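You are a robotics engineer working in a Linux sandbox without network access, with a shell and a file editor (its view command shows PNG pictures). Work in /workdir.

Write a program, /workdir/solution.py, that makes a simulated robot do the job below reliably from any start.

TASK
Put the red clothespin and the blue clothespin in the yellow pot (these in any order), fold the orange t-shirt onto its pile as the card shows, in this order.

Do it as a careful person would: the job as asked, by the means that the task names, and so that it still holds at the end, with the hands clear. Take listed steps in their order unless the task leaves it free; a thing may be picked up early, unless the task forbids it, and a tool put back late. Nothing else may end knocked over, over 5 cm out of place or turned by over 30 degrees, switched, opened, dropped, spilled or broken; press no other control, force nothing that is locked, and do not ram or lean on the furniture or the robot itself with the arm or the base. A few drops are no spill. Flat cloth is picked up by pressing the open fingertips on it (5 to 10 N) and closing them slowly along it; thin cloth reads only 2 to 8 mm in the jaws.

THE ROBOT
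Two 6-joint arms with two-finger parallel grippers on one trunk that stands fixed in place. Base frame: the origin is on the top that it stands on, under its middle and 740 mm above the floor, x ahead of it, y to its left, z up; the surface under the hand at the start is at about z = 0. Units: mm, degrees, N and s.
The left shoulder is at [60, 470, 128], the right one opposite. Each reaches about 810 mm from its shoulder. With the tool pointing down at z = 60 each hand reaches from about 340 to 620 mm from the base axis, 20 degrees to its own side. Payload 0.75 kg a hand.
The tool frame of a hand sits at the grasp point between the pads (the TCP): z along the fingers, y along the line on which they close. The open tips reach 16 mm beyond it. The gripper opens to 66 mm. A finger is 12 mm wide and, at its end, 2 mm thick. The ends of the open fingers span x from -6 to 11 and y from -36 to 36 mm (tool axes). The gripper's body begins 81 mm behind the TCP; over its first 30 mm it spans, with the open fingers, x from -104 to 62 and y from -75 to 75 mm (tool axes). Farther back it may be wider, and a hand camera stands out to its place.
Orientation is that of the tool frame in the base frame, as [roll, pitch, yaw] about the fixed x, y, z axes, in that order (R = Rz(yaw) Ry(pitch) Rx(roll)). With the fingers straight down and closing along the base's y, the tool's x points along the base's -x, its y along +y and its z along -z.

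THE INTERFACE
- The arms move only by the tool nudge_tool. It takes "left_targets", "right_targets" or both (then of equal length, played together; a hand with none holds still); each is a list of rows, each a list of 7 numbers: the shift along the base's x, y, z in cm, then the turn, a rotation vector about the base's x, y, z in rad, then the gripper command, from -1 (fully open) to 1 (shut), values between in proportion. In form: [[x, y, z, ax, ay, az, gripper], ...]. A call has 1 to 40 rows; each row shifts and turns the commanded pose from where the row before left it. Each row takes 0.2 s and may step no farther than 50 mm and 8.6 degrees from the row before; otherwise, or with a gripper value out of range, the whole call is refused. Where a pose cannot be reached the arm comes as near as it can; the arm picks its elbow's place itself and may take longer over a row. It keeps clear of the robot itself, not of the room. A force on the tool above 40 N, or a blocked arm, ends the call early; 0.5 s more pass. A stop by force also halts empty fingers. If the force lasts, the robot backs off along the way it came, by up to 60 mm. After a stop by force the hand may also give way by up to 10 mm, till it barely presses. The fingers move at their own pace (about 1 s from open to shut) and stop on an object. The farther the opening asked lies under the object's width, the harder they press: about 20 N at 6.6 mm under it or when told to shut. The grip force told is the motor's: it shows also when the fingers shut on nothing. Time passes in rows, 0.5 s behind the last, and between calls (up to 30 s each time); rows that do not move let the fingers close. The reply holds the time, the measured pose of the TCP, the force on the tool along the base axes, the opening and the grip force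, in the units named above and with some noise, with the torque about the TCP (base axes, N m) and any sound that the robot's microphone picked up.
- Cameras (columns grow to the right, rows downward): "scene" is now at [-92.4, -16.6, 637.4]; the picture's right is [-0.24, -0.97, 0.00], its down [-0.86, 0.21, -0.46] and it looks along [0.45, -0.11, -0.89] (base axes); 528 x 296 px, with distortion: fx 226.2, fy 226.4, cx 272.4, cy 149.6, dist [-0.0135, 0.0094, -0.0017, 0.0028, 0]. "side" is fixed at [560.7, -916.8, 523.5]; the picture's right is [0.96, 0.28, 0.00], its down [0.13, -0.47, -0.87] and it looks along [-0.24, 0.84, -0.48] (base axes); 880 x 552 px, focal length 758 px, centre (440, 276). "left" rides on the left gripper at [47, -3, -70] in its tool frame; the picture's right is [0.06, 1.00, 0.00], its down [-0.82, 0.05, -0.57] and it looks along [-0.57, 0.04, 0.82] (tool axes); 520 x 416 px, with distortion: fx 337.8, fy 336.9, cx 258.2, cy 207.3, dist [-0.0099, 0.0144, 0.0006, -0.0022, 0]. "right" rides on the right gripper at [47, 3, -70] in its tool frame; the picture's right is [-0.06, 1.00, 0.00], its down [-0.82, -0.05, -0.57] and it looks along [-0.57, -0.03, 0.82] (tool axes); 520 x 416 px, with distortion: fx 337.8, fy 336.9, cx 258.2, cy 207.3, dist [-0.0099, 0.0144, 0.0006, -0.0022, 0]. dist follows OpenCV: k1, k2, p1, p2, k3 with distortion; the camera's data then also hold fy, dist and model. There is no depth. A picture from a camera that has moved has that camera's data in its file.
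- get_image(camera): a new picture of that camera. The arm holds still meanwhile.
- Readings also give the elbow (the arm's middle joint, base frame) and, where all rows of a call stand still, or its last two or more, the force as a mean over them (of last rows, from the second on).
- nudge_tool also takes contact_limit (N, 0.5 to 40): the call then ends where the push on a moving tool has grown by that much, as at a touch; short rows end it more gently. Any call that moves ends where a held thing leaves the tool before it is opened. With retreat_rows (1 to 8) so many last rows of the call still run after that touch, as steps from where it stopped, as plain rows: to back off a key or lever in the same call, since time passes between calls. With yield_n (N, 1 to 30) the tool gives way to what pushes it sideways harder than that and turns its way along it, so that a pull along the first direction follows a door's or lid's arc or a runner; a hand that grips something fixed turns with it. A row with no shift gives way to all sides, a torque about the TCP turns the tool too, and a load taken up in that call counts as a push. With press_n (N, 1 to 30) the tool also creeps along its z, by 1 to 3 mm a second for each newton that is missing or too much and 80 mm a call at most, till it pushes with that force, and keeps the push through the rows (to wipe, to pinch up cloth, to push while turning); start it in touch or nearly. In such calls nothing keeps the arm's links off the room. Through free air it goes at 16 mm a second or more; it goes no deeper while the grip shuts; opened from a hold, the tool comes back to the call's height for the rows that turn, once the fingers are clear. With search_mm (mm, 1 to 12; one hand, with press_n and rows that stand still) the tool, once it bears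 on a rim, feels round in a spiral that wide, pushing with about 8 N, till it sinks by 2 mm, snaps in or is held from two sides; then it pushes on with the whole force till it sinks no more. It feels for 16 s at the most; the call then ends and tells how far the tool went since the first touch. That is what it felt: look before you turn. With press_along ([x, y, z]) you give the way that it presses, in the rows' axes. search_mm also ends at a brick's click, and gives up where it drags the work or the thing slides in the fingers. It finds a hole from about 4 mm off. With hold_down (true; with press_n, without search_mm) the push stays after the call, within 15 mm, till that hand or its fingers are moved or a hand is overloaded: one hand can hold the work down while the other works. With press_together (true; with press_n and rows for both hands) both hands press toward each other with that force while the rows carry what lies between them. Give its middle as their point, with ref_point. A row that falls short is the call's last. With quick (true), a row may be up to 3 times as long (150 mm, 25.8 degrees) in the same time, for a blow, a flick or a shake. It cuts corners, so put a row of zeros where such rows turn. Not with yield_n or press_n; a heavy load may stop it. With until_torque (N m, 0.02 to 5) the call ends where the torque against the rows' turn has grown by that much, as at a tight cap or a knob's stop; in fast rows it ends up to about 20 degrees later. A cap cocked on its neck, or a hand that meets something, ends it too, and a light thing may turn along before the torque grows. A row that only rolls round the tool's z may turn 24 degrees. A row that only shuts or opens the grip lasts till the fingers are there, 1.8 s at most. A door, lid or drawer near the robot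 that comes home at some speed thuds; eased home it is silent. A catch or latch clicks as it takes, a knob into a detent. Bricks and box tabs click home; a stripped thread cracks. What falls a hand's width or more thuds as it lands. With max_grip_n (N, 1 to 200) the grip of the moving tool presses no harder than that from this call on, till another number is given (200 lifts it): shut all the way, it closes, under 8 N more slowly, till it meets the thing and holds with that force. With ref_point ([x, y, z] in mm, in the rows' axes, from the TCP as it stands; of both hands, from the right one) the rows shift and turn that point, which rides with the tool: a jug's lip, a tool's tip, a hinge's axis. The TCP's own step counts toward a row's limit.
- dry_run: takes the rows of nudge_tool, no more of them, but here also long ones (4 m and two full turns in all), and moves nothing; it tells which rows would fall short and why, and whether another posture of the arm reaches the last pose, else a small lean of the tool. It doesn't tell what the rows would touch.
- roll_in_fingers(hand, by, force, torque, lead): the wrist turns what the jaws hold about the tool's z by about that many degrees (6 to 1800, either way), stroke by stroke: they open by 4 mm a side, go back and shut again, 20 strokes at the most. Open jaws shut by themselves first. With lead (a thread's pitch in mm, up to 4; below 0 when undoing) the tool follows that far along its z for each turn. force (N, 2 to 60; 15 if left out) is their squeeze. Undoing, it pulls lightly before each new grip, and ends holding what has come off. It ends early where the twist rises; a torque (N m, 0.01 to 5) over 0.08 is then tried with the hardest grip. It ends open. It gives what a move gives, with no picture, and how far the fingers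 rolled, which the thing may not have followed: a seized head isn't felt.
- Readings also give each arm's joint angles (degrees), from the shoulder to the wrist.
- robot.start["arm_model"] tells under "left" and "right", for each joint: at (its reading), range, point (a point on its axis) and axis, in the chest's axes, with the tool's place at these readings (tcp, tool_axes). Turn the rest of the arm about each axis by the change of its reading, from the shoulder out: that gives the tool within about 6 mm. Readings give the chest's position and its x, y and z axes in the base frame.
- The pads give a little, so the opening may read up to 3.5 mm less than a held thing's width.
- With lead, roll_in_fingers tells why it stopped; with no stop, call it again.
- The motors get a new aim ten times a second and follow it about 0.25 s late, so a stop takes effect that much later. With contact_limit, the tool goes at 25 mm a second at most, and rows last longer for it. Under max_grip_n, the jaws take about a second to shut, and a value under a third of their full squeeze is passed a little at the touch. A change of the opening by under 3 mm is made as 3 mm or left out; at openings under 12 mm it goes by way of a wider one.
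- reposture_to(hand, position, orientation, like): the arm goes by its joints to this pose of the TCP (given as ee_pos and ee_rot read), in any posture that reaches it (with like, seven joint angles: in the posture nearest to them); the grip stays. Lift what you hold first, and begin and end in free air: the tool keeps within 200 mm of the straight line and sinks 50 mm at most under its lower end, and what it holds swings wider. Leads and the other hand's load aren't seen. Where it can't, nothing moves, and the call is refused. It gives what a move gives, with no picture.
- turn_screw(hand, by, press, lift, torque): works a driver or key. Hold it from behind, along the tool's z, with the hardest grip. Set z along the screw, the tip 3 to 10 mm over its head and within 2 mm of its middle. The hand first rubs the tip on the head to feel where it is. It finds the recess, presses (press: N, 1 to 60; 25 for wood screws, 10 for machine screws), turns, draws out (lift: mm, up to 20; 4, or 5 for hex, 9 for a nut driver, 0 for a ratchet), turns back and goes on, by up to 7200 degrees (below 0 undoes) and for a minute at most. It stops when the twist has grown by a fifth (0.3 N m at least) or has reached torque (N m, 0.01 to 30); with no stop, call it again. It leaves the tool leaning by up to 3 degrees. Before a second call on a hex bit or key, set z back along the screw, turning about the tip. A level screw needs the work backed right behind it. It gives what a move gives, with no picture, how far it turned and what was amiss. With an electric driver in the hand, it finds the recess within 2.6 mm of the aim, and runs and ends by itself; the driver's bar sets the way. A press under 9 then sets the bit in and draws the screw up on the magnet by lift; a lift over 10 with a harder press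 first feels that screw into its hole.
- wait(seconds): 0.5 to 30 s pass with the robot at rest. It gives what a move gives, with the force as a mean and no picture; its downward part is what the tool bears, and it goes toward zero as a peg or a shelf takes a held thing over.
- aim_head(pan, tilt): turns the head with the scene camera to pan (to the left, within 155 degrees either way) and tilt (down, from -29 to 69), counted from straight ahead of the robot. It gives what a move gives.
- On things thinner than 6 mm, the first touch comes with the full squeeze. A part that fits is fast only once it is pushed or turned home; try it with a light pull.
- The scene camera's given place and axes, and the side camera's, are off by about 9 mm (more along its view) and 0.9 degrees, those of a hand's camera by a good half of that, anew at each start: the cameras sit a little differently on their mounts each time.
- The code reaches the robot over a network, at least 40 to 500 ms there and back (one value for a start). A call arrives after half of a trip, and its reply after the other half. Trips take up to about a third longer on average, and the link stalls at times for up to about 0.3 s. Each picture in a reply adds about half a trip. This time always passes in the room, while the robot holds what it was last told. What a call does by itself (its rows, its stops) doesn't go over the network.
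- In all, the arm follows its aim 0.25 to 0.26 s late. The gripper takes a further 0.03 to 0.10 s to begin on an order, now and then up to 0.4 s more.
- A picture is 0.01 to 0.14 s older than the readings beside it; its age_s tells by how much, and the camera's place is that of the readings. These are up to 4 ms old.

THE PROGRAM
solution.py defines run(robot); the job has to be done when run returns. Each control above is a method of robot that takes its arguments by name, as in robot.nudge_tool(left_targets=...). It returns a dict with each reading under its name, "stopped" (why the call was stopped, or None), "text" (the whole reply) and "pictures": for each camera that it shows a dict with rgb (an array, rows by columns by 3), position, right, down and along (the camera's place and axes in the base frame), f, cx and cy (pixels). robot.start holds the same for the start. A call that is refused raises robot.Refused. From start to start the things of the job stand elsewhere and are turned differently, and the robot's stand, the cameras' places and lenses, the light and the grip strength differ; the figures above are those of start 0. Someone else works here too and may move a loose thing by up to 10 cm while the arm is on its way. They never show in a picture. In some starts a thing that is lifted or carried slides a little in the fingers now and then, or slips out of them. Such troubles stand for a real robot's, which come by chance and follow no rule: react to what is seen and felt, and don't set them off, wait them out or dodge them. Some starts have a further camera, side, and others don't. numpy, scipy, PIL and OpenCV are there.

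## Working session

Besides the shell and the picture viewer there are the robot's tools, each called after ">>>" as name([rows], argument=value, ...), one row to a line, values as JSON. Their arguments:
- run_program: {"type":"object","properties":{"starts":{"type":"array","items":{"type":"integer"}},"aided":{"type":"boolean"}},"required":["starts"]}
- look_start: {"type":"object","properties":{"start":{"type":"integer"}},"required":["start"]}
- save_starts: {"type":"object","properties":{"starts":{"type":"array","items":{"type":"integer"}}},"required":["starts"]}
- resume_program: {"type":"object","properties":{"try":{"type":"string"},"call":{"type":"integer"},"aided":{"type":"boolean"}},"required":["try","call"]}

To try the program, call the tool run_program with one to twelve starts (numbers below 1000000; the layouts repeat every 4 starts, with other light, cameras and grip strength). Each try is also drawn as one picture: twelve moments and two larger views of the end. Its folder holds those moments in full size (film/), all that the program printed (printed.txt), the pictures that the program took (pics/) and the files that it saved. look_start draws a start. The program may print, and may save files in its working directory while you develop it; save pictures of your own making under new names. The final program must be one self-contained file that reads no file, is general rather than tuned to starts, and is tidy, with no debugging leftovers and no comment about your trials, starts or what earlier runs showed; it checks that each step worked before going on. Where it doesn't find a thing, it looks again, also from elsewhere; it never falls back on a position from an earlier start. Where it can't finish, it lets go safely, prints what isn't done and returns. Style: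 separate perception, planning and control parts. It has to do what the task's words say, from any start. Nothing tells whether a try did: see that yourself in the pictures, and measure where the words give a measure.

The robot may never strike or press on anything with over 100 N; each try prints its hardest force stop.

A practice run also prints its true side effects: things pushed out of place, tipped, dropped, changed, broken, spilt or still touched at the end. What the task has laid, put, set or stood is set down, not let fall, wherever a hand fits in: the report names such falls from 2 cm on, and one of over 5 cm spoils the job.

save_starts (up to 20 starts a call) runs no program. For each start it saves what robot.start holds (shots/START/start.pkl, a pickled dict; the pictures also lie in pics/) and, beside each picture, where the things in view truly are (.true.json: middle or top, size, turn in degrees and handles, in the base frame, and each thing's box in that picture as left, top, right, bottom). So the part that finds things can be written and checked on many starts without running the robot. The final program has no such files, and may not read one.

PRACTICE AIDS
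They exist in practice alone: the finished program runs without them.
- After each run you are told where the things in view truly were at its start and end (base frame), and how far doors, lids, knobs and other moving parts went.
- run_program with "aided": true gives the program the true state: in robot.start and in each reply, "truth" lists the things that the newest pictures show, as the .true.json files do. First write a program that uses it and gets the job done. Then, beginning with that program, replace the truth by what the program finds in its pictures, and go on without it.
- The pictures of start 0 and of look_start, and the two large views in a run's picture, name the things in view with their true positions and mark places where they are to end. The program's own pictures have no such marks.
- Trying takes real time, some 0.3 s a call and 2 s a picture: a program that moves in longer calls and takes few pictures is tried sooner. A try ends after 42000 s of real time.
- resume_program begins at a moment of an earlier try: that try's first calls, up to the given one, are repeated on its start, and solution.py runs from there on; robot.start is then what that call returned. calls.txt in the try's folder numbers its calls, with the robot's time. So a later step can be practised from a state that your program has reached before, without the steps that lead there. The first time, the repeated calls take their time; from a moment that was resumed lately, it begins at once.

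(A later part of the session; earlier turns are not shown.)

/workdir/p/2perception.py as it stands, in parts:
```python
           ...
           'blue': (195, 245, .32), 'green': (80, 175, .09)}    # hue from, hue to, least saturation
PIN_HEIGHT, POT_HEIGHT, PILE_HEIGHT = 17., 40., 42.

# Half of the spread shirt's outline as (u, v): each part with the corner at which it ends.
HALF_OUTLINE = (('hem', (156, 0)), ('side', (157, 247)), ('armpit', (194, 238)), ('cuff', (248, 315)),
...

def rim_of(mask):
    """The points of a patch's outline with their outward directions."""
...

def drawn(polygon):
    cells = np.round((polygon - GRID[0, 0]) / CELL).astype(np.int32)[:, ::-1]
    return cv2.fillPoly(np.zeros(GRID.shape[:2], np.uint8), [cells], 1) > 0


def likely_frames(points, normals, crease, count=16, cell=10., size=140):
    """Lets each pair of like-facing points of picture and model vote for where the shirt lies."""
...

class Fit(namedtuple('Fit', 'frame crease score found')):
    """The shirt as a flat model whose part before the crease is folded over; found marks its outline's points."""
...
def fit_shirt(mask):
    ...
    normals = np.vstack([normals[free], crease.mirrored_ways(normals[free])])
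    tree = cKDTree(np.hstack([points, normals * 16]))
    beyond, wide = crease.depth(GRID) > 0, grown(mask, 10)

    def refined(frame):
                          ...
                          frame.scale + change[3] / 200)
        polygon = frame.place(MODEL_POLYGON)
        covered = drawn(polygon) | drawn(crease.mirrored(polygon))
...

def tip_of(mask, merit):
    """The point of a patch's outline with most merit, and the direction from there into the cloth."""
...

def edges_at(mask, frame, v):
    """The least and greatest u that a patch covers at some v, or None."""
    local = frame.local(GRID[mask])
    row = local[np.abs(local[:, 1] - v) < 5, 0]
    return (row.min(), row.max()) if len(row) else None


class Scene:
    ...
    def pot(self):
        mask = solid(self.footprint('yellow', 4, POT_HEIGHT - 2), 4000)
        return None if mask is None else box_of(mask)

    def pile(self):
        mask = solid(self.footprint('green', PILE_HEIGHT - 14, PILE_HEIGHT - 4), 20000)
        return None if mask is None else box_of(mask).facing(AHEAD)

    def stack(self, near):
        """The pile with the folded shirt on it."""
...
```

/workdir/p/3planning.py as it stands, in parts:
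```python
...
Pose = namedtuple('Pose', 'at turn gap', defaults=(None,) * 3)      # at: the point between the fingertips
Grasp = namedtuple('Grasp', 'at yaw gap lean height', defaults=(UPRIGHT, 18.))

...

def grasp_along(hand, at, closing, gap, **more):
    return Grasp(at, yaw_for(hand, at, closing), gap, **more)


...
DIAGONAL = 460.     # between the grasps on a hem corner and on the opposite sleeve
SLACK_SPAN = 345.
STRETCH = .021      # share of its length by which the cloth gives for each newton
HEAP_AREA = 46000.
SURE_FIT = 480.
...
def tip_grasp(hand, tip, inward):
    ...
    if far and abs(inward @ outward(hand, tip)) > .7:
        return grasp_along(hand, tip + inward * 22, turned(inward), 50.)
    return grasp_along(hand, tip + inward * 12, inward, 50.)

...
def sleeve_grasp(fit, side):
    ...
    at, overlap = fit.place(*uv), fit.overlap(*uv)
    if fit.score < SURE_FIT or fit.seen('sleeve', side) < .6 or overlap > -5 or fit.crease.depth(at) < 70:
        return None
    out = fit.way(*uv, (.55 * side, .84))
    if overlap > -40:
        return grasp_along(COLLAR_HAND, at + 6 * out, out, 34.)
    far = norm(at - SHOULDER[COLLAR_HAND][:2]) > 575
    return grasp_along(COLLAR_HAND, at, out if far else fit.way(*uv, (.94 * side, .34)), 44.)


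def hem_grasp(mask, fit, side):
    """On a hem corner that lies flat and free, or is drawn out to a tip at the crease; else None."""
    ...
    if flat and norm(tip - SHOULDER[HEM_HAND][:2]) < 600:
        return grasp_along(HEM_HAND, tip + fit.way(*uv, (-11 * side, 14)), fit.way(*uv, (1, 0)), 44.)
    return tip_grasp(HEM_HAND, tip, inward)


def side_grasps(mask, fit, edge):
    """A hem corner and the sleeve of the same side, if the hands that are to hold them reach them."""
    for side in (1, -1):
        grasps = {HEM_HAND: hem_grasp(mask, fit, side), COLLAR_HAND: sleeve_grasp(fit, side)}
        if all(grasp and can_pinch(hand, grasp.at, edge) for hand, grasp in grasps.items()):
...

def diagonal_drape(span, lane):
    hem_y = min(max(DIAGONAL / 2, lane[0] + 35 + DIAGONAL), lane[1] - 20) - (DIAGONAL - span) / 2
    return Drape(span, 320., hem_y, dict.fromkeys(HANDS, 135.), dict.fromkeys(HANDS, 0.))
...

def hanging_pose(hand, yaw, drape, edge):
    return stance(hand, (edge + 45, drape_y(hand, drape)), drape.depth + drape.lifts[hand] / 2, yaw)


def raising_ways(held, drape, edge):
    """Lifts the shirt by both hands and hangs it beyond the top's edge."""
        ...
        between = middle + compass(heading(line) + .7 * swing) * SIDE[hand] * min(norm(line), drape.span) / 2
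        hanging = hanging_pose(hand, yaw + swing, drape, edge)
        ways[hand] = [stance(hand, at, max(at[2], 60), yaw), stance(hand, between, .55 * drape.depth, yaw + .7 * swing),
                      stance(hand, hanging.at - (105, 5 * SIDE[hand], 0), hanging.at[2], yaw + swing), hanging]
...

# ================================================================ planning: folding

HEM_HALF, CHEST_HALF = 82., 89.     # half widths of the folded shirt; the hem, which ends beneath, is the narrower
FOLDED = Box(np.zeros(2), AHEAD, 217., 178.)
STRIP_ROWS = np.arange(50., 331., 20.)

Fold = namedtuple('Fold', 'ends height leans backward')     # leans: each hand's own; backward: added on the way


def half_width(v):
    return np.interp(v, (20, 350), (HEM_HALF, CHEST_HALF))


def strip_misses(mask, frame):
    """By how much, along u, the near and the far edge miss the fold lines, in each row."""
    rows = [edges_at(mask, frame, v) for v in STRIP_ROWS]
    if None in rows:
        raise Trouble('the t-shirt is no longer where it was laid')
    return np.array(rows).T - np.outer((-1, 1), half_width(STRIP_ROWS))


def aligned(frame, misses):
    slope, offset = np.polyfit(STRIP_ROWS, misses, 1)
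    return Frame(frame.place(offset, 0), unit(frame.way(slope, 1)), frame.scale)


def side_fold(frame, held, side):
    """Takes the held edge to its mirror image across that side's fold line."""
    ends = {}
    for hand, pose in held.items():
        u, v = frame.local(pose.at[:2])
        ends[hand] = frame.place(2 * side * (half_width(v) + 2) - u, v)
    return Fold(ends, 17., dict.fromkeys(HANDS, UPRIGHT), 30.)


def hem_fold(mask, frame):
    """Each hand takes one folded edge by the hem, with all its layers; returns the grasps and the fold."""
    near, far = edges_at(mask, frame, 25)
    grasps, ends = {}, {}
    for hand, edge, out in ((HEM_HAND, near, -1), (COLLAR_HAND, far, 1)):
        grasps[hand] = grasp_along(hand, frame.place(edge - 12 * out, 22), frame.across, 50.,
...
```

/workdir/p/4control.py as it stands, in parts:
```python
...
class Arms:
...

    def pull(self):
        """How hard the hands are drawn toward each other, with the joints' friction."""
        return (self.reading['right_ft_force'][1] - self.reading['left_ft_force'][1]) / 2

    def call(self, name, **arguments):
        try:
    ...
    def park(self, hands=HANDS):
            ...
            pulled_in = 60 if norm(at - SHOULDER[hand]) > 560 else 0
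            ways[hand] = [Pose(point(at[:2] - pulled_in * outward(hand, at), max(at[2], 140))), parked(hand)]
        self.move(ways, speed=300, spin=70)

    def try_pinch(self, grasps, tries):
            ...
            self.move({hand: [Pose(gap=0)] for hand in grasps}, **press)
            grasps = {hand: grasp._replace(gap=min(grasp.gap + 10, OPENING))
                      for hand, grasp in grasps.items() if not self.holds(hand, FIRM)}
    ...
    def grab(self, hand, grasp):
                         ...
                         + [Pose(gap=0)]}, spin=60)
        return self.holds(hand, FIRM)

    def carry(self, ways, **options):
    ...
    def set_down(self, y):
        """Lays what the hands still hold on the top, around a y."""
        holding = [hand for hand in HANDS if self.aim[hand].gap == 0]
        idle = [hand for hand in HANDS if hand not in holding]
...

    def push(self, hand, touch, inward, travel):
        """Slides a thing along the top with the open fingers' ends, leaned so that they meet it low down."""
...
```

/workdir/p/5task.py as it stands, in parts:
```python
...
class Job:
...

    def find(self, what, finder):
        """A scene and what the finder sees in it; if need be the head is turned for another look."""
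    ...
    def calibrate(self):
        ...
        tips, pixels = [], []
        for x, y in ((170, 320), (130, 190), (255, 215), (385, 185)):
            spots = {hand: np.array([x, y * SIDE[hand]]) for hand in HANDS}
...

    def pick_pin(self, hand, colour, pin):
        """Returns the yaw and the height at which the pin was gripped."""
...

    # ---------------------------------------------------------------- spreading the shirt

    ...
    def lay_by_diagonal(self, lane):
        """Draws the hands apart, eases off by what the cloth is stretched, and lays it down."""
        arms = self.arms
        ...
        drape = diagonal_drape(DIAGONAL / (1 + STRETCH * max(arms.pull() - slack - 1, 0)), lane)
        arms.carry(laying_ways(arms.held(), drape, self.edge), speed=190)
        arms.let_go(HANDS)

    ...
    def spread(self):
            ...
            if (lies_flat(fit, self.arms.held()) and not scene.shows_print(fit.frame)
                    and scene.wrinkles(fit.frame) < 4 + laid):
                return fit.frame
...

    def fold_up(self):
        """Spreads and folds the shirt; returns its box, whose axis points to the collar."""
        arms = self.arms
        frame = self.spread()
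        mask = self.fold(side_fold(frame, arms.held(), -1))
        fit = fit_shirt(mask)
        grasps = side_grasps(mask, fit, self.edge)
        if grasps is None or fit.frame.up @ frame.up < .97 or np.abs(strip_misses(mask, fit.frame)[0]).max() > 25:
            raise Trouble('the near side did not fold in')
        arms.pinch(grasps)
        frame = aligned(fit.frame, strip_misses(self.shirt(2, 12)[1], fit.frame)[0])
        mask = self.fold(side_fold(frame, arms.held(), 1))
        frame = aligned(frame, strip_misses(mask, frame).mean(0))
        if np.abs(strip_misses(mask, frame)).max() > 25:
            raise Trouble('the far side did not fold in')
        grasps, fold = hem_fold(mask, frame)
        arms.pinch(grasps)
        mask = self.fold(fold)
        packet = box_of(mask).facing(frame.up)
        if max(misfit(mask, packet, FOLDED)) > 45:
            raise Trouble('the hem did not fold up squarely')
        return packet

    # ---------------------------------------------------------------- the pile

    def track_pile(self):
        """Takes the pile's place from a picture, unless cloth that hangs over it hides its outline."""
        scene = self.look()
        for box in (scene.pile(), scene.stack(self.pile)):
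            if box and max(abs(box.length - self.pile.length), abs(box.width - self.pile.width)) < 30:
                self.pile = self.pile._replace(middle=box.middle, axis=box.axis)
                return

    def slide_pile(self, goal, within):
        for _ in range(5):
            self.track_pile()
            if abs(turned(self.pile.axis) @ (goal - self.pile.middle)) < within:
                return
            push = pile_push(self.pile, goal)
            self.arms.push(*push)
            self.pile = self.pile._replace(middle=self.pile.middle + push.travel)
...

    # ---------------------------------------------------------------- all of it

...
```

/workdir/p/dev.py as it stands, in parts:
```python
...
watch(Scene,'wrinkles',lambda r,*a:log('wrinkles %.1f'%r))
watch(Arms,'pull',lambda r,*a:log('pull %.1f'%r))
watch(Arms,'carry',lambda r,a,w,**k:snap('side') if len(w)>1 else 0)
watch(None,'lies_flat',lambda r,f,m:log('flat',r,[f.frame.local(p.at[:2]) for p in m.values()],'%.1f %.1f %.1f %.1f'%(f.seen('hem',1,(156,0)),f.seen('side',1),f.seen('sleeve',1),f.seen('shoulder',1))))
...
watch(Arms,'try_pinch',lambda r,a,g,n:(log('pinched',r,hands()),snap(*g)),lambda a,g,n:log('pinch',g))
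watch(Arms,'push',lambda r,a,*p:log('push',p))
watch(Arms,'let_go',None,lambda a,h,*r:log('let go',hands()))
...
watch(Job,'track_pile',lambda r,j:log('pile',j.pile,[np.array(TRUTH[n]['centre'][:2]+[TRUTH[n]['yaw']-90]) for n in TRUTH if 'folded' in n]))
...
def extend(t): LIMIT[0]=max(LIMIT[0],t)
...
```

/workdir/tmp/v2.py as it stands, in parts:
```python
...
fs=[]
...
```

View /workdir/tmp/a0.png

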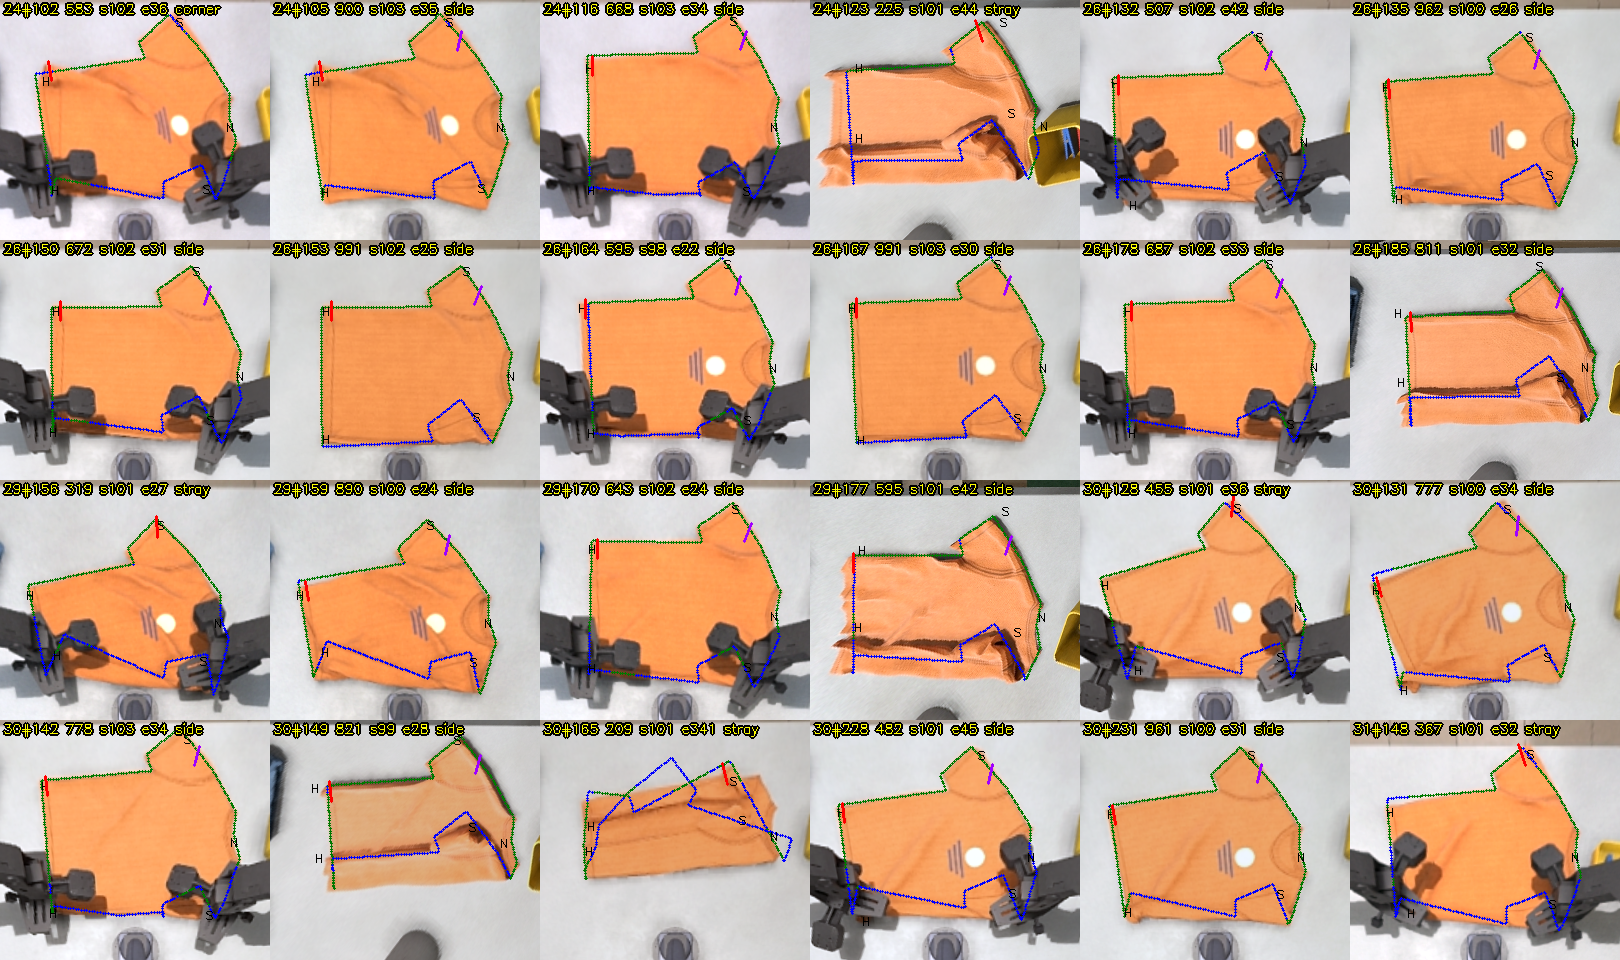

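View /workdir/tmp/a1.png

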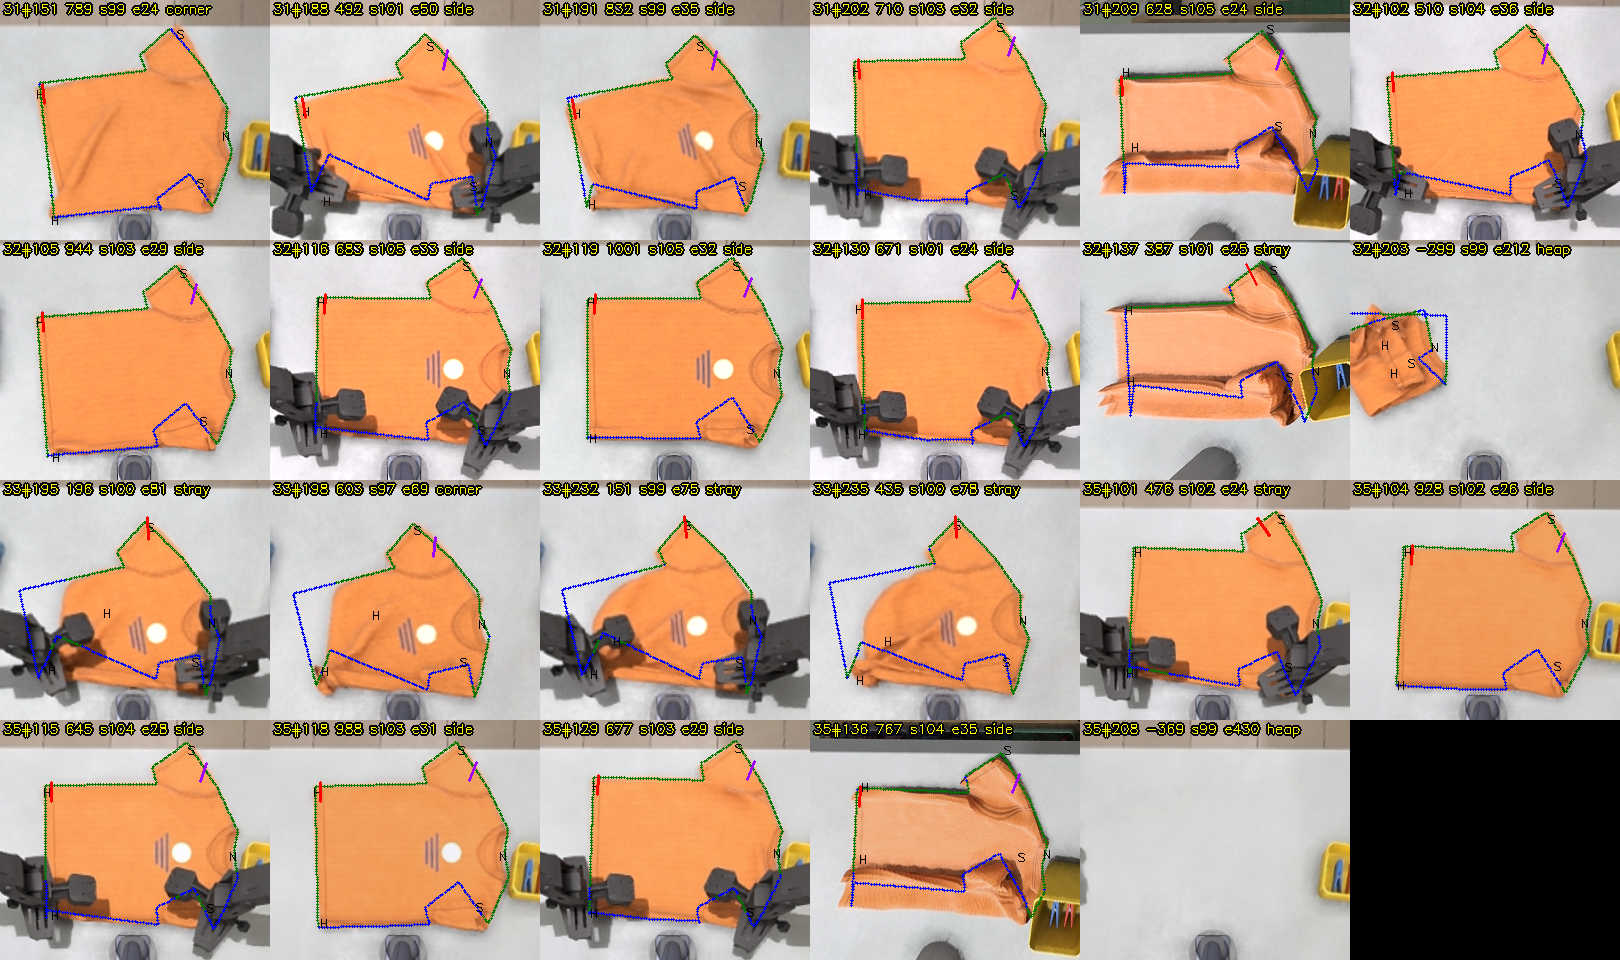

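```bash
cd /workdir; mkdir -p old/p022 && cp p/* old/p022/
python3 - <<'E'
from ed import *
f='p/2perception.py'
sub(f,
('''def rim_of(mask):''','''def hull(mask):
    """The convex shape around a mask's largest patch and the patches near it."""
    points = GRID[grown(grown(mask, -2), 2)]
    near = points[np.linalg.norm(points - GRID[patches(mask)[0]].mean(0), axis=1) < 120]
    return drawn(cv2.convexHull(near.astype(np.float32))[:, 0])


def rim_of(mask):'''),
('''def drawn(polygon):
    cells = np.round((polygon - GRID[0, 0]) / CELL).astype(np.int32)[:, ::-1]
    return cv2.fillPoly(np.zeros(GRID.shape[:2], np.uint8), [cells], 1) > 0


''',''),
('''def hull(mask):''','''def drawn(polygon):
    cells = np.round((polygon - GRID[0, 0]) / CELL).astype(np.int32)[:, ::-1]
    return cv2.fillPoly(np.zeros(GRID.shape[:2], np.uint8), [cells], 1) > 0


def hull(mask):'''),
('''class Fit(namedtuple''','''class Outline:
    """Points with their outward directions, onto which a frame's marks can be drawn."""

    def __init__(self, points, normals):
        self.points = points
        self.tree = cKDTree(np.hstack([points, normals * 16]))

    def snapped(self, start, marks, mark_normals, reaches, stiffness):
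        """The best frame near a first guess, and by how much each mark misses. Stiffness: of turn and scale."""
        frame = start
        for reach in reaches:
            placed, ways = frame.place(marks), frame.way(mark_normals)
            misses, nearest = self.tree.query(np.hstack([placed, ways * 16]))
            weights = np.maximum(1 - (misses / reach) ** 2, 0)[:, None]
            middle = placed.mean(0)
            levers = (placed - middle) / 200
            effects = weights * np.column_stack([ways, np.sum(levers * ways[:, ::-1] * (1, -1), 1), np.sum(levers * ways, 1)])
            offsets = np.sum((self.points[nearest] - placed) * ways * weights, 1)
            strayed = 200 * np.array([start.across @ frame.up, frame.scale - start.scale])
            *shift, turn, growth = np.linalg.solve(effects.T @ effects + np.diag([.3, .3, *stiffness]),
                                                   effects.T @ offsets - (0, 0, *(strayed * stiffness)))
            frame = Frame(np.zeros(2), unit(frame.up + frame.across * turn / 200), frame.scale + growth / 200)
            frame = frame._replace(origin=middle + shift - frame.place(marks.mean(0)))
        return frame, misses


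class Fit(namedtuple'''))
between(f,'''    tree = cKDTree(np.hstack([points, normals * 16]))
    beyond''','''        polygon = frame.place(MODEL_POLYGON)''','''    outline, beyond, wide = Outline(points, normals), crease.depth(GRID) > 0, grown(mask, 10)

    def refined(guess):
        frame, misses = outline.snapped(guess, MODEL_POINTS, MODEL_NORMALS, (22, 18, 15, 13, 11, 10, 10, 10), (.1, 4))
''')
sub(f,
('''def tip_of(mask, merit):''','''class Landmarks:
    """The near fold and the collar of a shirt, which the later folds leave as they are."""

    def __init__(self, mask, frame):
        points, normals = rim_of(mask)
        u, v = frame.local(points).T
        kept = (u < -40) & (v > 30) | (u < 70) & (v > 385)
        self.marks = frame.local(points[kept])
        self.normals = normals[kept] @ np.array([frame.across, frame.up]).T

    def track(self, mask, frame, from_v=0.):
        """Where the frame has been dragged to, by the marks beyond some v."""
        kept = self.marks[:, 1] > from_v
        return Outline(*rim_of(mask)).snapped(frame, self.marks[kept], self.normals[kept],
                                              (40, 32, 25, 18, 14, 11, 9, 9), (.5, 1e3))[0]


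def tip_of(mask, merit):'''),
('''def edges_at(mask, frame, v):
    """The least and greatest u that a patch covers at some v, or None."""
    local = frame.local(GRID[mask])
    row = local[np.abs(local[:, 1] - v) < 5, 0]
    return (row.min(), row.max()) if len(row) else None
''','''def edges_at(mask, frame, u=None, v=None):
    """The least and greatest u that a patch covers at some v, or the other way round."""
    us, vs = frame.local(GRID[mask]).T
    line = vs[np.abs(us - u) < 5] if v is None else us[np.abs(vs - v) < 5]
    if not len(line):
        raise Trouble('the t-shirt is no longer where it was laid')
    return line.min(), line.max()
'''),
('''        mask = solid(self.footprint('yellow', 4, POT_HEIGHT - 2), 4000)
        return None if mask is None else box_of(mask)
''','''        masks = [self.footprint('yellow', z) for z in (4, POT_HEIGHT - 2)]
        if any(solid(mask, 1500) is None for mask in masks):
            return None
        mask = solid(hull(masks[0]) & hull(masks[1]), 4000)
        return None if mask is None else box_of(mask)

    def way_into_pot(self, colour, held, pin, pot):
        """In a hand's picture, the level way from the held pin's middle to the pot's; None if one is not seen.

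        Both are cut off by the picture's near edge, so they are measured from their far ends."""
        rim = self.pot()
        points = GRID[self.footprint(colour, held[2] + PIN_HEIGHT / 2) & (np.linalg.norm(GRID - held[:2], axis=-1) < 75)]
        if rim is None or len(points) < 20:
            return None
        rim = rim.facing(pot.axis)
        if abs(rim.width - pot.width) > 22:
            return None
        along = (points - points.mean(0)) @ pot.axis
        middle = points.mean(0) + pot.axis * (np.percentile(along, 99) - pin.length / 2)
        return rim.middle + rim.axis * (rim.length - pot.length) / 2 - middle

    def depth_in_pot(self, colour):
        """In a picture from above, how far a pin keeps within the pot's outline; None if it is not at the pot."""
        pot = self.pot()
        beyond = [] if pot is None else pot.beyond(GRID[self.footprint(colour, POT_HEIGHT - 2)])
        beyond = [distance for distance in beyond if distance < 25]
        return -np.percentile(beyond, 99) if len(beyond) * CELL ** 2 > 250 else None
'''),
("return None if mask is None else box_of(mask).facing(AHEAD)\n\n    def pin(","return None if mask is None else box_of(mask).facing(near.axis)\n\n    def pin("),
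)

f='p/3planning.py'
sub(f,
("Grasp = namedtuple('Grasp', 'at yaw gap lean height', defaults=(UPRIGHT, 18.))",
 "# deeper: how the grasp is shifted after a miss\nGrasp = namedtuple('Grasp', 'at yaw gap deeper lean height', defaults=(np.zeros(2), UPRIGHT, 18.))"),
('''def grasp_along(hand, at, closing, gap, **more):
    return Grasp(at, yaw_for(hand, at, closing), gap, **more)
''','''def grasp_along(hand, at, closing, gap, deeper, **more):
    return Grasp(at, yaw_for(hand, at, closing), gap, deeper, **more)
'''),
('''SLACK_SPAN = 345.
STRETCH = .021      # share of its length by which the cloth gives for each newton
''',''),
('''tip + inward * 22, turned(inward), 50.)''','''tip + inward * 22, turned(inward), 50., 12 * inward)'''),
('''tip + inward * 12, inward, 50.)''','''tip + inward * 12, inward, 50., 12 * inward)'''),
('''    if fit.score < SURE_FIT or fit.seen('sleeve', side) < .6 or overlap > -5 or fit.crease.depth(at) < 70:
''','''    worse, better = sorted(fit.seen(part, side) for part in ('sleeve', 'cuff'))
    if fit.score + 100 * worse < SURE_FIT + 20 or better < .6 or overlap > -5 or fit.crease.depth(at) < 70:
'''),
('''at + 6 * out, out, 34.)''','''at + 6 * out, out, 34., -3 * out)'''),
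('''(.94 * side, .34)), 44.)''','''(.94 * side, .34)), 44., -6 * out)'''),
('''def hem_grasp(mask, fit, side):''','''def hem_grasp(mask, fit, side, gap=44.):'''),
('''        return grasp_along(HEM_HAND, tip + fit.way(*uv, (-11 * side, 14)), fit.way(*uv, (1, 0)), 44.)
''','''        return grasp_along(HEM_HAND, tip + fit.way(*uv, (-gap / 4 * side, 14)), fit.way(*uv, (1, 0)), gap, -5 * out)
'''),
('''def side_grasps(mask, fit, edge):''','''def side_grasps(mask, fit, edge, gap=44.):'''),
('''hem_grasp(mask, fit, side), COLLAR_HAND: sleeve_grasp(fit, side)}''','''hem_grasp(mask, fit, side, gap), COLLAR_HAND: sleeve_grasp(fit, side)}'''),
('''def diagonal_drape(span, lane):
''','''def diagonal_drape(lane, reached=DIAGONAL):
    """Where the soft arms fell short of the span they hold less than a diagonal, and so they ease off."""
    span = max(DIAGONAL - 5 * max(DIAGONAL - 16 - reached, 0), 345.)
'''),
('''def hanging_pose(hand, yaw, drape, edge):
    return stance(hand, (edge + 45, drape_y(hand, drape)), drape.depth + drape.lifts[hand] / 2, yaw)


''',''),
('''        hanging = hanging_pose(hand, yaw + swing, drape, edge)
''','''        hanging = stance(hand, (edge + 45, drape_y(hand, drape)), drape.depth + drape.lifts[hand] / 2, yaw + swing)
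'''),
)
s=open(f).read(); s=s[:s.index('# ================================================================ planning: folding')]
s+='''# ================================================================ planning: folding

NEAR, FAR = -1, 1       # the shirt's sides, by the sign of u
CHEST_HALF = 89.        # half the folded shirt's width
HEM_HALF = {NEAR: 82., FAR: 71.}    # the hem ends beneath, so it is made narrower
HEM_FROM, HEM_TO = 22., 331.        # the v at which the hem is taken and laid down
FLAP_GAP = 32.          # a small opening gathers little of a flap
STRIP_ROWS = np.arange(50., 331., 20.)

# leans: each hand's own; backward: added on the way; steep: how soon the hands rise to their full arch
Fold = namedtuple('Fold', 'ends height leans backward steep')


def fold_line(side, v):
    return side * np.interp(v, (20, 350), (HEM_HALF[side], CHEST_HALF))


def strip_misses(mask, frame):
    """By how much, along u, each edge misses its fold line, in each row."""
    edges = np.array([edges_at(mask, frame, v=v) for v in STRIP_ROWS]).T
    return {side: edge - fold_line(side, STRIP_ROWS) for side, edge in zip((NEAR, FAR), edges)}


def side_fold(frame, held, side):
    """Takes the held edge to its mirror image across that side's fold line."""
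    ends = {}
    for hand, pose in held.items():
        u, v = frame.local(pose.at[:2])
        ends[hand] = frame.place(2 * (fold_line(side, v) + 2 * side) - u, v)
    return Fold(ends, 17., dict.fromkeys(HANDS, UPRIGHT), 30., 6.)


def hem_fold(mask, frame):
    """Each hand takes one folded edge by the hem, with all its layers; returns the grasps and the fold."""
    edges = dict(zip((NEAR, FAR), edges_at(mask, frame, v=HEM_FROM + 3)))
    shift = np.mean([fold_line(side, 0) - edge for side, edge in edges.items()])
    grasps, ends = {}, {}
    for hand, side in ((HEM_HAND, FAR), (COLLAR_HAND, NEAR)):
        inward = -side * frame.across
        grasps[hand] = grasp_along(hand, frame.place(edges[side] - 12 * side, HEM_FROM), inward, 50., 4 * inward,
                                   lean=11 * inward, height=22.)
        ends[hand] = frame.place(edges[side] + shift - 9 * side, HEM_TO)
    return grasps, Fold(ends, 34., {hand: grasp.lean for hand, grasp in grasps.items()}, 0., 2.5)


def fold_ways(held, fold):
    """An arch from each hand to its end, the hand leaning back from what it lays down."""
    ways = {}
    for hand, (at, turn, _) in held.items():
        travel = fold.ends[hand] - at[:2]
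        ways[hand] = []
        for part in np.arange(1, 7) / 6:
            arch = .39 * norm(travel) * math.sin(math.pi * part) * min(fold.steep * part, 1)
            ways[hand].append(stance(hand, at[:2] + travel * (1 - math.cos(math.pi * part)) / 2,
                                     12 + (fold.height - 12) * part + arch,
                                     yaw_of(turn), fold.leans[hand] - unit(travel) * fold.backward * part))
    return ways


def packet_faults(mask, frame, pile):
    """By how much a shirt with its hem folded up is skewed, too long or short, and too wide."""
    lengths = [frame.scale * (SHIRT_LENGTH - edges_at(mask, frame, u=side * CARRY_HALF)[0]) for side in (NEAR, FAR)]
    u, v = frame.local(GRID[mask]).T
    return abs(lengths[0] - lengths[1]), abs(np.mean(lengths) - pile.length), np.abs(u).max() - CHEST_HALF


# ================================================================ planning: onto the pile

DOCK_X, DOCK_HEADING = 288., -13.       # where both hands reach the pile
CARRY_HALF = 62.    # half the distance between the hands on the folded end
CARRY_LEAN = 20.
CARRY_DEPTH = 9.    # how far within the folded end they hold it


def packet_grasps(mask, frame):
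    """The folded end, to either side of the collar's axis, with one finger of each hand scooping under it."""
    grasps = {}
    for hand in HANDS:
        u = SIDE[hand] * CARRY_HALF / frame.scale
        grasps[hand] = Grasp(frame.place(u, edges_at(mask, frame, u=u)[0] + CARRY_DEPTH), heading(frame.across), 54.,
                             8 * frame.up, frame.way(-SIDE[hand] * (CARRY_LEAN - 2), 20), 34.)
    return grasps


def dock_for(grasps, pile):
    """The pile's place beside the folded shirt, with room for the hands between them."""
    y = max(grasp.at[1] for grasp in grasps.values()) + 82 + pile.width / 2
    return pile._replace(middle=np.array([DOCK_X, max(y, 130.)]), axis=compass(DOCK_HEADING))


def carry_pair(middle, z, yaw, lean=UPRIGHT):
    """Both hands side by side, leaned apart so that their bodies clear each other."""
    return {hand: stance(hand, middle + SIDE[hand] * CARRY_HALF * compass(yaw), z, yaw,
                         lean - SIDE[hand] * CARRY_LEAN * compass(yaw)) for hand in HANDS}


def packet_ways(grasps, frame, pile):
    """Lifts the folded end, turns the chest to the robot and draws the shirt over the pile's near edge."""
    start = np.mean([grasp.at for grasp in grasps.values()], 0)
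    top = norm(frame.place(0, SHIRT_LENGTH) - start) + 36
    yaw, last_yaw = heading(frame.across), heading(turned(pile.axis))
    lifted, before = start + 60 * frame.up, pile.middle - 172 * pile.axis
    pairs = [carry_pair(start + 25 * frame.up, 90, yaw), carry_pair(lifted, 190, yaw), carry_pair(lifted, top, yaw)]
    pairs += [carry_pair(lifted + (before - lifted) * part, top, yaw + (last_yaw - yaw) * part)
              for part in (.25, .5, .75, 1)]
    pairs += [carry_pair(pile.middle + along * pile.axis, PILE_HEIGHT + z, last_yaw, -lean * pile.axis)
              for along, z, lean in ((-148, top - 40, 0), (-86, 140, 10), (14, 80, 25), (103, 28, 40))]
    return {hand: [pair[hand] for pair in pairs] for hand in HANDS}


def lay_faults(mask, pile):
    """By how much a shirt on the pile differs from it in size, misses its edges, and sticks out of its own box."""
    box = box_of(mask).facing(pile.axis)
    return (max(abs(box.length - pile.length), abs(box.width - pile.width)),
            np.abs((box.corners() - pile.corners()) @ np.array([pile.axis, turned(pile.axis)]).T).max(),
            box.beyond(rim_of(mask)[0]).max())


def pile_track(pile, goal):
    """The places on the arc that takes the pile nearest to a goal; pushed on a long side, it goes square to that."""
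    travel = goal.middle[1] - pile.middle[1]

    def place(turn, part):
        chord = turned(compass(heading(pile.axis) + turn * part / 2))
        return pile._replace(middle=pile.middle + chord * travel * part / chord[1],
                             axis=compass(heading(pile.axis) + turn * part))

    def miss(turn):
        end = place(turn, 1)
        return math.hypot(norm(end.middle - goal.middle), 3 * wrap(heading(end.axis) - heading(goal.axis)))

    best = min(np.linspace(-1, 1, 31) * math.degrees(abs(travel) / 400), key=miss)
    return [place(best, part) for part in np.linspace(0, 1, 2 + int(abs(travel) / 20))]


def pile_push(pile, goal):
    """A hand, its touches on the pile's side, each with the way into it, and where they leave the pile."""
    track = pile_track(pile, goal)
    sign = math.copysign(1, goal.middle[1] - pile.middle[1])
    touches = [(place.middle - sign * turned(place.axis) * (place.width / 2 + 4), sign * turned(place.axis))
               for place in track]
    if sign < 0 or touches[0][0][1] > 130:
        return 'left', touches, track[-1]
    count = sum(at[1] < 178 for at, _ in touches)
    return 'right', touches[:count], track[count - 1]


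'''
open(f,'w').write(s)

f='p/4control.py'
sub(f,
('''    def pull(self):
        """How hard the hands are drawn toward each other, with the joints' friction."""
        return (self.reading['right_ft_force'][1] - self.reading['left_ft_force'][1]) / 2

''',''),
('''parked(hand)]
        self.move(ways, speed=300, spin=70)''','''parked(hand)]
        self.move(ways, speed=300, spin=70, max_grip_n=200)'''),
('''grasp._replace(gap=min(grasp.gap + 10, OPENING))''','''grasp._replace(at=grasp.at + grasp.deeper, gap=min(grasp.gap + 10, OPENING))'''),
('''        return self.holds(hand, FIRM)
''','''        return self.holds(hand, FIRM) or self.try_pinch({hand: grasp}, 2)
'''),
('''holding = [hand for hand in HANDS if self.aim[hand].gap == 0]''','''holding = [hand for hand in HANDS if self.holds(hand)]'''),
)
s=open(f).read(); s=s[:s.index('    def push(self')]
s+='''    def push(self, hand, touches):
        """Slides a thing along the top with the open fingers' ends, leaned so that they meet it low down."""
        def pose(touch, back, height):
            at, inward = touch
            return stance(hand, at - back * inward, height, yaw + wrap(heading(inward) - yaw, 180), 32 * inward, OPENING)

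        (first, inward), last, z = touches[0], touches[-1], 9.
        yaw = yaw_for(hand, first, turned(inward))
        self.move({hand: [pose(touches[0], 45, height) for height in (140, z + 15)]}, spin=60)
        self.settle({hand: point(first - 45 * inward, z)})
        z += self.aim[hand].at[2] - self.at(hand)[2]
        self.move({hand: [pose(touch, 0, z) for touch in touches]}, speed=105)
        self.move({hand: [pose(last, 25, z + 8), pose(last, 40, 150)]})
        self.park([hand])

    def set_pin(self, hand, spot, height):
        """Lowers a held pin to the height at which it was gripped, and lets go."""
        self.settle({hand: point(spot, 62)}, 1.5)
        self.carry({hand: [Pose(self.aim[hand].at + (height + 12 - self.at(hand)[2]) * UP)]}, speed=100)
        self.settle({hand: point(spot, height + 6)}, 2)
        self.move({hand: [Pose(gap=self.gap(hand) + 9), Pose(self.aim[hand].at + 80 * UP)]})
        self.park([hand])


'''
open(f,'w').write(s)

f='p/5task.py'
sub(f,("((170, 320), (130, 190), (255, 215), (385, 185))","((150, 115), (130, 200), (255, 215), (385, 185))"))
between(f,'    def pick_pin(','    # ---------------------------------------------------------------- spreading','''    def pick_pin(self, hand, colour, pin, floor):
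        """Grips a pin that lies at some height; returns its box as the hand's camera saw it, pointing as the hand does."""
        arms = self.arms
        for _ in range(4):
            yaw = yaw_for(hand, pin.middle, turned(pin.axis))
            arms.move({hand: [stance(hand, pin.middle - 22 * compass(yaw), floor + z, yaw, gap=46.) for z in (116, 46)]},
                      spin=60)
            seen = self.hand_look(hand).pin(colour, floor + 13)
            if seen is None:
                raise Trouble(f'the {colour} clothespin is no longer there')
            pin, before = seen, pin
            if norm(pin.middle - before.middle) < 30:
                break
        yaw = yaw_for(hand, pin.middle, turned(pin.axis))
        arms.move({hand: [stance(hand, pin.middle - (arms.at(hand) - arms.aim[hand].at)[:2], floor + 32, yaw)]})
        arms.settle({hand: point(pin.middle, floor + 30)}, 2)
        arms.move({hand: [Pose(arms.aim[hand].at - 25 * UP)]}, speed=100)
        arms.settle({hand: point(pin.middle, floor + 5)})
        arms.move({hand: [Pose(gap=0)]}, max_grip_n=14)
        if not 7 < arms.gap(hand) < 26:
            arms.move({hand: [Pose(gap=46.)]})
            raise Trouble(f'the {colour} clothespin was missed')
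        return pin._replace(axis=compass(yaw))

    def aim_at_pot(self, hand, colour, pin, pot, aside):
        """Brings the held pin over the pot; returns where the fingertips have to go down."""
        arms = self.arms
        for _ in range(3):
            pot = pot.facing(pin.axis)
            beside = aside * turned(pot.axis)
            arms.carry({hand: [stance(hand, pot.middle + beside, 66, heading(pot.axis))]}, speed=160)
            way = self.hand_look(hand).way_into_pot(colour, arms.at(hand), pin, pot)
            if way is not None and norm(way + beside) < 28:
                return arms.at(hand)[:2] + way + beside
            arms.carry({hand: [stance(hand, pin.middle, 66, heading(pin.axis))]}, speed=160)
            pot = self.find('the pot', Scene.pot)[1]
        raise Trouble('the pot is not under the hand')

    def depth_in_pot(self, colour, pot):
        """Looks into the pot from above with a hand's camera."""
        hand = min(HANDS, key=lambda hand: norm(pot.middle - SHOULDER[hand][:2]))
        way = pot.facing(outward(hand, pot.middle)).axis
        self.arms.move({hand: [stance(hand, pot.middle - 18 * way, 165, heading(way), -20 * way)]}, spin=60)
        scene = self.hand_look(hand)
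        self.arms.park([hand])
        return scene.depth_in_pot(colour)

    def put_pin(self, colour, aside):
        arms = self.arms
        scene, pot = self.find('the pot', Scene.pot)
        outside, floor = pot.beyond(GRID) > 4, 0.
        depth = None if scene.pin(colour, within=outside) else self.depth_in_pot(colour, pot)
        if depth is None:
            pin = self.find(f'the {colour} clothespin', lambda scene: scene.pin(colour, within=outside))[1]
        elif depth < RIM_WIDTH:
            floor = POT_HEIGHT / 2
            pin = self.find(f'the {colour} clothespin', lambda scene: scene.pin(colour, floor + 12))[1]
        else:
            return
        hand = min(HANDS, key=lambda hand: max(norm(at - SHOULDER[hand][:2]) for at in (pin.middle, pot.middle)))
        pin = self.pick_pin(hand, colour, pin, floor)
        spot, height = pin.middle, arms.at(hand)[2]
        try:
            arms.carry({hand: [Pose(arms.aim[hand].at + (58 - floor / 2) * UP)]}, speed=160)
            spot = self.aim_at_pot(hand, colour, pin, pot, aside)
            height -= floor
        finally:
            if arms.holds(hand):
                arms.set_pin(hand, spot, height)
        if (self.depth_in_pot(colour, self.find('the pot', Scene.pot)[1]) or 0) < RIM_WIDTH:
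            raise Trouble(f'the {colour} clothespin does not lie in the pot')

''')
sub(f,('''    def find(self, what''','''    def hand_look(self, hand):
        return Scene(View(self.arms.picture(hand)), self.edge)

    def find(self, what'''))
sub('p/2perception.py',("PIN_HEIGHT, POT_HEIGHT, PILE_HEIGHT = 17., 40., 42.\n","PIN_HEIGHT, POT_HEIGHT, PILE_HEIGHT = 17., 40., 42.\nRIM_WIDTH = 8.\n"))
between(f,'''        """Draws the hands apart, eases''','''        arms.carry(laying_ways(arms.held(), drape, self.edge), speed=190)
        arms.let_go(HANDS)''','''        """Draws the hands apart and lays the shirt down."""
        arms = self.arms
        arms.carry(raising_ways(arms.held(), diagonal_drape(lane), self.edge), speed=220)
        drape = diagonal_drape(lane, norm(arms.at(HEM_HAND) - arms.at(COLLAR_HAND)))
''')
sub(f,("scene.wrinkles(fit.frame) < 4 + laid","scene.wrinkles(fit.frame) < 6 + laid / 2"))
between(f,'    def fold_up(self):','    # ---------------------------------------------------------------- all of it','''    def fold_up(self):
        """Spreads and folds the shirt; returns its landmarks and its frame."""
        arms = self.arms
        frame = self.spread()
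        mask = self.fold(side_fold(frame, arms.held(), NEAR))
        fit = fit_shirt(mask)
        grasps = side_grasps(mask, fit, self.edge, FLAP_GAP)
        if grasps is None or fit.frame.up @ frame.up < .97 or np.abs(strip_misses(mask, fit.frame)[NEAR]).max() > 22:
            raise Trouble('the near side did not fold in')
        marks = Landmarks(mask, fit.frame)
        arms.pinch(grasps)
        frame = marks.track(self.shirt(2, 12)[1], fit.frame)
        mask = self.fold(side_fold(frame, arms.held(), FAR))
        frame = marks.track(mask, frame)
        if np.abs(strip_misses(mask, frame)[FAR]).max() > 25:
            raise Trouble('the far side did not fold in')
        grasps, fold = hem_fold(mask, frame)
        arms.pinch(grasps)
        frame = marks.track(self.fold(fold), frame, CHEST_PRINT[1])
        if max(packet_faults(self.shirt(4, 30)[1], frame, self.pile)) > 35:
            raise Trouble('the hem did not fold up squarely')
        return marks, frame

    # ---------------------------------------------------------------- the pile

    def track_pile(self):
        """Takes the pile's place from a picture; with the shirt on it, only where the reckoning is far off."""
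        scene = self.look()
        for box, sure in ((scene.pile(), 0), (scene.stack(self.pile), 30)):
            if box and max(abs(box.length - self.pile.length), abs(box.width - self.pile.width)) < 15 + sure:
                if norm(box.middle - self.pile.middle) > sure:
                    self.pile = self.pile._replace(middle=box.middle, axis=box.axis)
                return

    def slide_pile(self, goal):
        for _ in range(5):
            self.track_pile()
            if abs(goal.middle[1] - self.pile.middle[1]) < 20:
                return
            hand, touches, end = pile_push(self.pile, goal)
            self.arms.push(hand, touches)
            self.pile = end
        raise Trouble('the pile does not slide')

    def lay_on_pile(self, marks, frame):
        arms = self.arms
        scene, self.pile = self.find('the pile', Scene.pile)
        self.pile_home = self.pile_home or self.pile
        self.slide_pile(dock_for(packet_grasps(self.shirt(4, 16)[1], frame), self.pile))
        mask = self.shirt(4, 16)[1]
        frame = marks.track(mask, frame, CHEST_PRINT[1])
        grasps = packet_grasps(mask, frame)
        arms.pinch(grasps)
        arms.carry(packet_ways(grasps, frame, self.pile), speed=150)
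        arms.let_go(HANDS, 22., point(30 * self.pile.axis, 8))
        self.pile = self.pile._replace(middle=self.pile.middle + 6 * self.pile.axis)
        return lay_faults(self.shirt(PILE_HEIGHT + 4, PILE_HEIGHT + 20)[1], self.pile)

    def put_pile_back(self):
        if self.pile_home is not None:
            self.slide_pile(self.pile_home)
            self.pile_home = None

    def do_shirt(self):
        self.pile = self.pile or self.find('the pile', Scene.pile)[1]
        self.lay_on_pile(*self.fold_up())

''')
f='p/dev.py'
s=open(f).read()
s=s.replace("watch(Arms,'pull',lambda r,*a:log('pull %.1f'%r))\n","watch(None,'diagonal_drape',lambda r,l,*a:a and log('span',a,r.span,truth()))\nwatch(Landmarks,'track',lambda r,l,m,f,*a:log('track',r.origin,'%.1f'%heading(r.up),'neck',r.place(0,416),truth()))\nwatch(Scene,'way_into_pot',lambda r,s,c,h,p,q:log('way',r,s.pot(),h,[np.array(TRUTH[n]['centre']) for n in ('pot',c+' clothespin') if n in TRUTH]))\n")
s=s.replace("log('push',p))","log('push',p[0],p[1][0][0],heading(p[1][0][1]),p[1][-1][0],heading(p[1][-1][1])))")
s=s.replace("r[:,[0,4,7,10,14]],f.origin","np.array(list(r.values()))[:,[0,4,7,10,14]],f.origin")
s=s.replace("watch(None,'misfit',lambda r,m,b,w:log('misfit',b,r,truth()))","watch(None,'packet_faults',lambda r,m,f,p:log('packet',r,[edges_at(m,f,u=u)[0] for u in (-62,0,62)],truth()))")
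s=s.replace("lambda r,j,h,c,p:log('pin'","lambda r,j,h,c,p,z:log('pin'").replace("'pin_in_pot'","'depth_in_pot'")
i=s.index("watch(Job,'lay_on_pile',lambda r,j,p:(misfit"); j=s.index('\n',i)
s=s[:i]+"watch(None,'lay_faults',lambda r,m,p:(log('on pile',r,box_of(m).facing(p.axis),p,truth()),snap('side')))"+s[j:]
open(f,'w').write(s)
E
./mkp.sh p/dev.py; python3 -c "import ast;ast.parse(open('solution.py').read())"; cat > tmp/t1.py <<'E'
# tracking test on run 022
import sys; sys.path.insert(0,'/workdir')
from dv import *
ims=[];lab=[]
import dv
dv.X0,dv.X1,dv.Y0,dv.Y1=430,110,230,-270
for st in (24,25,26,28,29,31,32,34,35,30):
    d=f'runs/022_start{st}'; L=open(d+'/log.txt').read().split('\n'); pm=picmap(d)
    n0=[int(l.split()[0][1:]) for l in L if ' strip ' in l]
    n0=max(n for n in [int(l.split()[0][1:]) for l in L if ' wrinkles ' in l] if n<n0[-1]); ns=[n for n,f in pm.items() if n>=n0 and 'scene' in f][1:5]
    S=[scene(d,n) for n in ns]; M=[s.shirt(2,12) for s in S]; F=fit_shirt(M[0]); K=Landmarks(M[0],F.frame); fr=F.frame; C=calls(d); out=[]
    for i,(n,s,m) in enumerate(zip(ns,S,M)):
        if i: fr=K.track(m,fr,308 if i==3 else 0)
        T=[t for c in C if c[0]<=n for t in c[4].get('truth') or [] if t['name']=='orange t-shirt'][-1]
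        out.append((fr.local(np.array(T['neck'][:2])).round().astype(int).tolist(),round(heading(fr.up),1)))
        if i==2: sm=strip_misses(m,fr)
        if i>=2:
            im=top(s,8,1.6)
            for p in fr.place(K.marks): cv2.circle(im,tuple(map(int,px(p,1.6))),1,(0,0,255),-1)
            cv2.line(im,*[tuple(map(int,px(fr.place(0,v),1.6))) for v in (0,425)],(0,0,0)); ims.append(im); lab.append(f'{st}#{n}')
    pile=Box(0,0,213,176)
    print(st,round(F.score),out,'far',sm[1][[0,7,14]].round(),'faults',np.round(packet_faults(S[3].shirt(4,30),fr,pile)) if st!=30 else '')
tile(ims,6,'tmp/a.png',lab)
E
./py tmp/t1.py
```

```text
24 907 [([-2, 416], -89.2), ([-2, 416], -89.6), ([-3, 416], -89.3), ([-4, 417], -90.2)] far [27. 24. 25.] faults [14.  3. 41.]
25 888 [([2, 416], -93.0), ([1, 416], -93.4), ([0, 416], -93.4), ([4, 415], -93.4)] far [24. 23. 18.] faults [17.  2. 28.]
26 900 [([9, 426], -88.0), ([11, 425], -88.8), ([9, 426], -87.9), ([7, 426], -93.1)] far [10. 21. 20.] faults [11. 30. 41.]
28 908 [([6, 419], -88.6), ([4, 419], -88.8), ([4, 419], -88.6), ([6, 419], -90.5)] far [17. 12.  8.] faults [ 3.  2. 19.]
29 897 [([3, 414], -92.4), ([4, 415], -91.5), ([5, 415], -92.4), ([6, 415], -90.2)] far [18.  6. -1.] faults [10.  3.  2.]
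31 910 [([0, 419], -89.7), ([1, 419], -89.8), ([1, 419], -90.4), ([2, 420], -91.6)] far [16. 19. 12.] faults [ 8.  0. 19.]
32 909 [([10, 416], -89.9), ([10, 416], -90.4), ([10, 416], -90.4), ([9, 416], -93.1)] far [26. 25. 28.] faults [13.  8. 46.]
34 876 [([8, 424], -85.5), ([9, 424], -85.5), ([8, 424], -85.6), ([7, 424], -89.5)] far [31. 36. 36.] faults [17. 18. 61.]
35 896 [([8, 420], -93.1), ([9, 420], -94.3), ([9, 420], -94.4), ([11, 420], -93.9)] far [15. 14.  9.] faults [ 3.  9. 28.]
30 885 [([-7, 417], -86.0), ([-8, 417], -86.2), ([-8, 418], -86.2), ([-8, 418], -86.1)] far [28. 32. 58.] faults 
```

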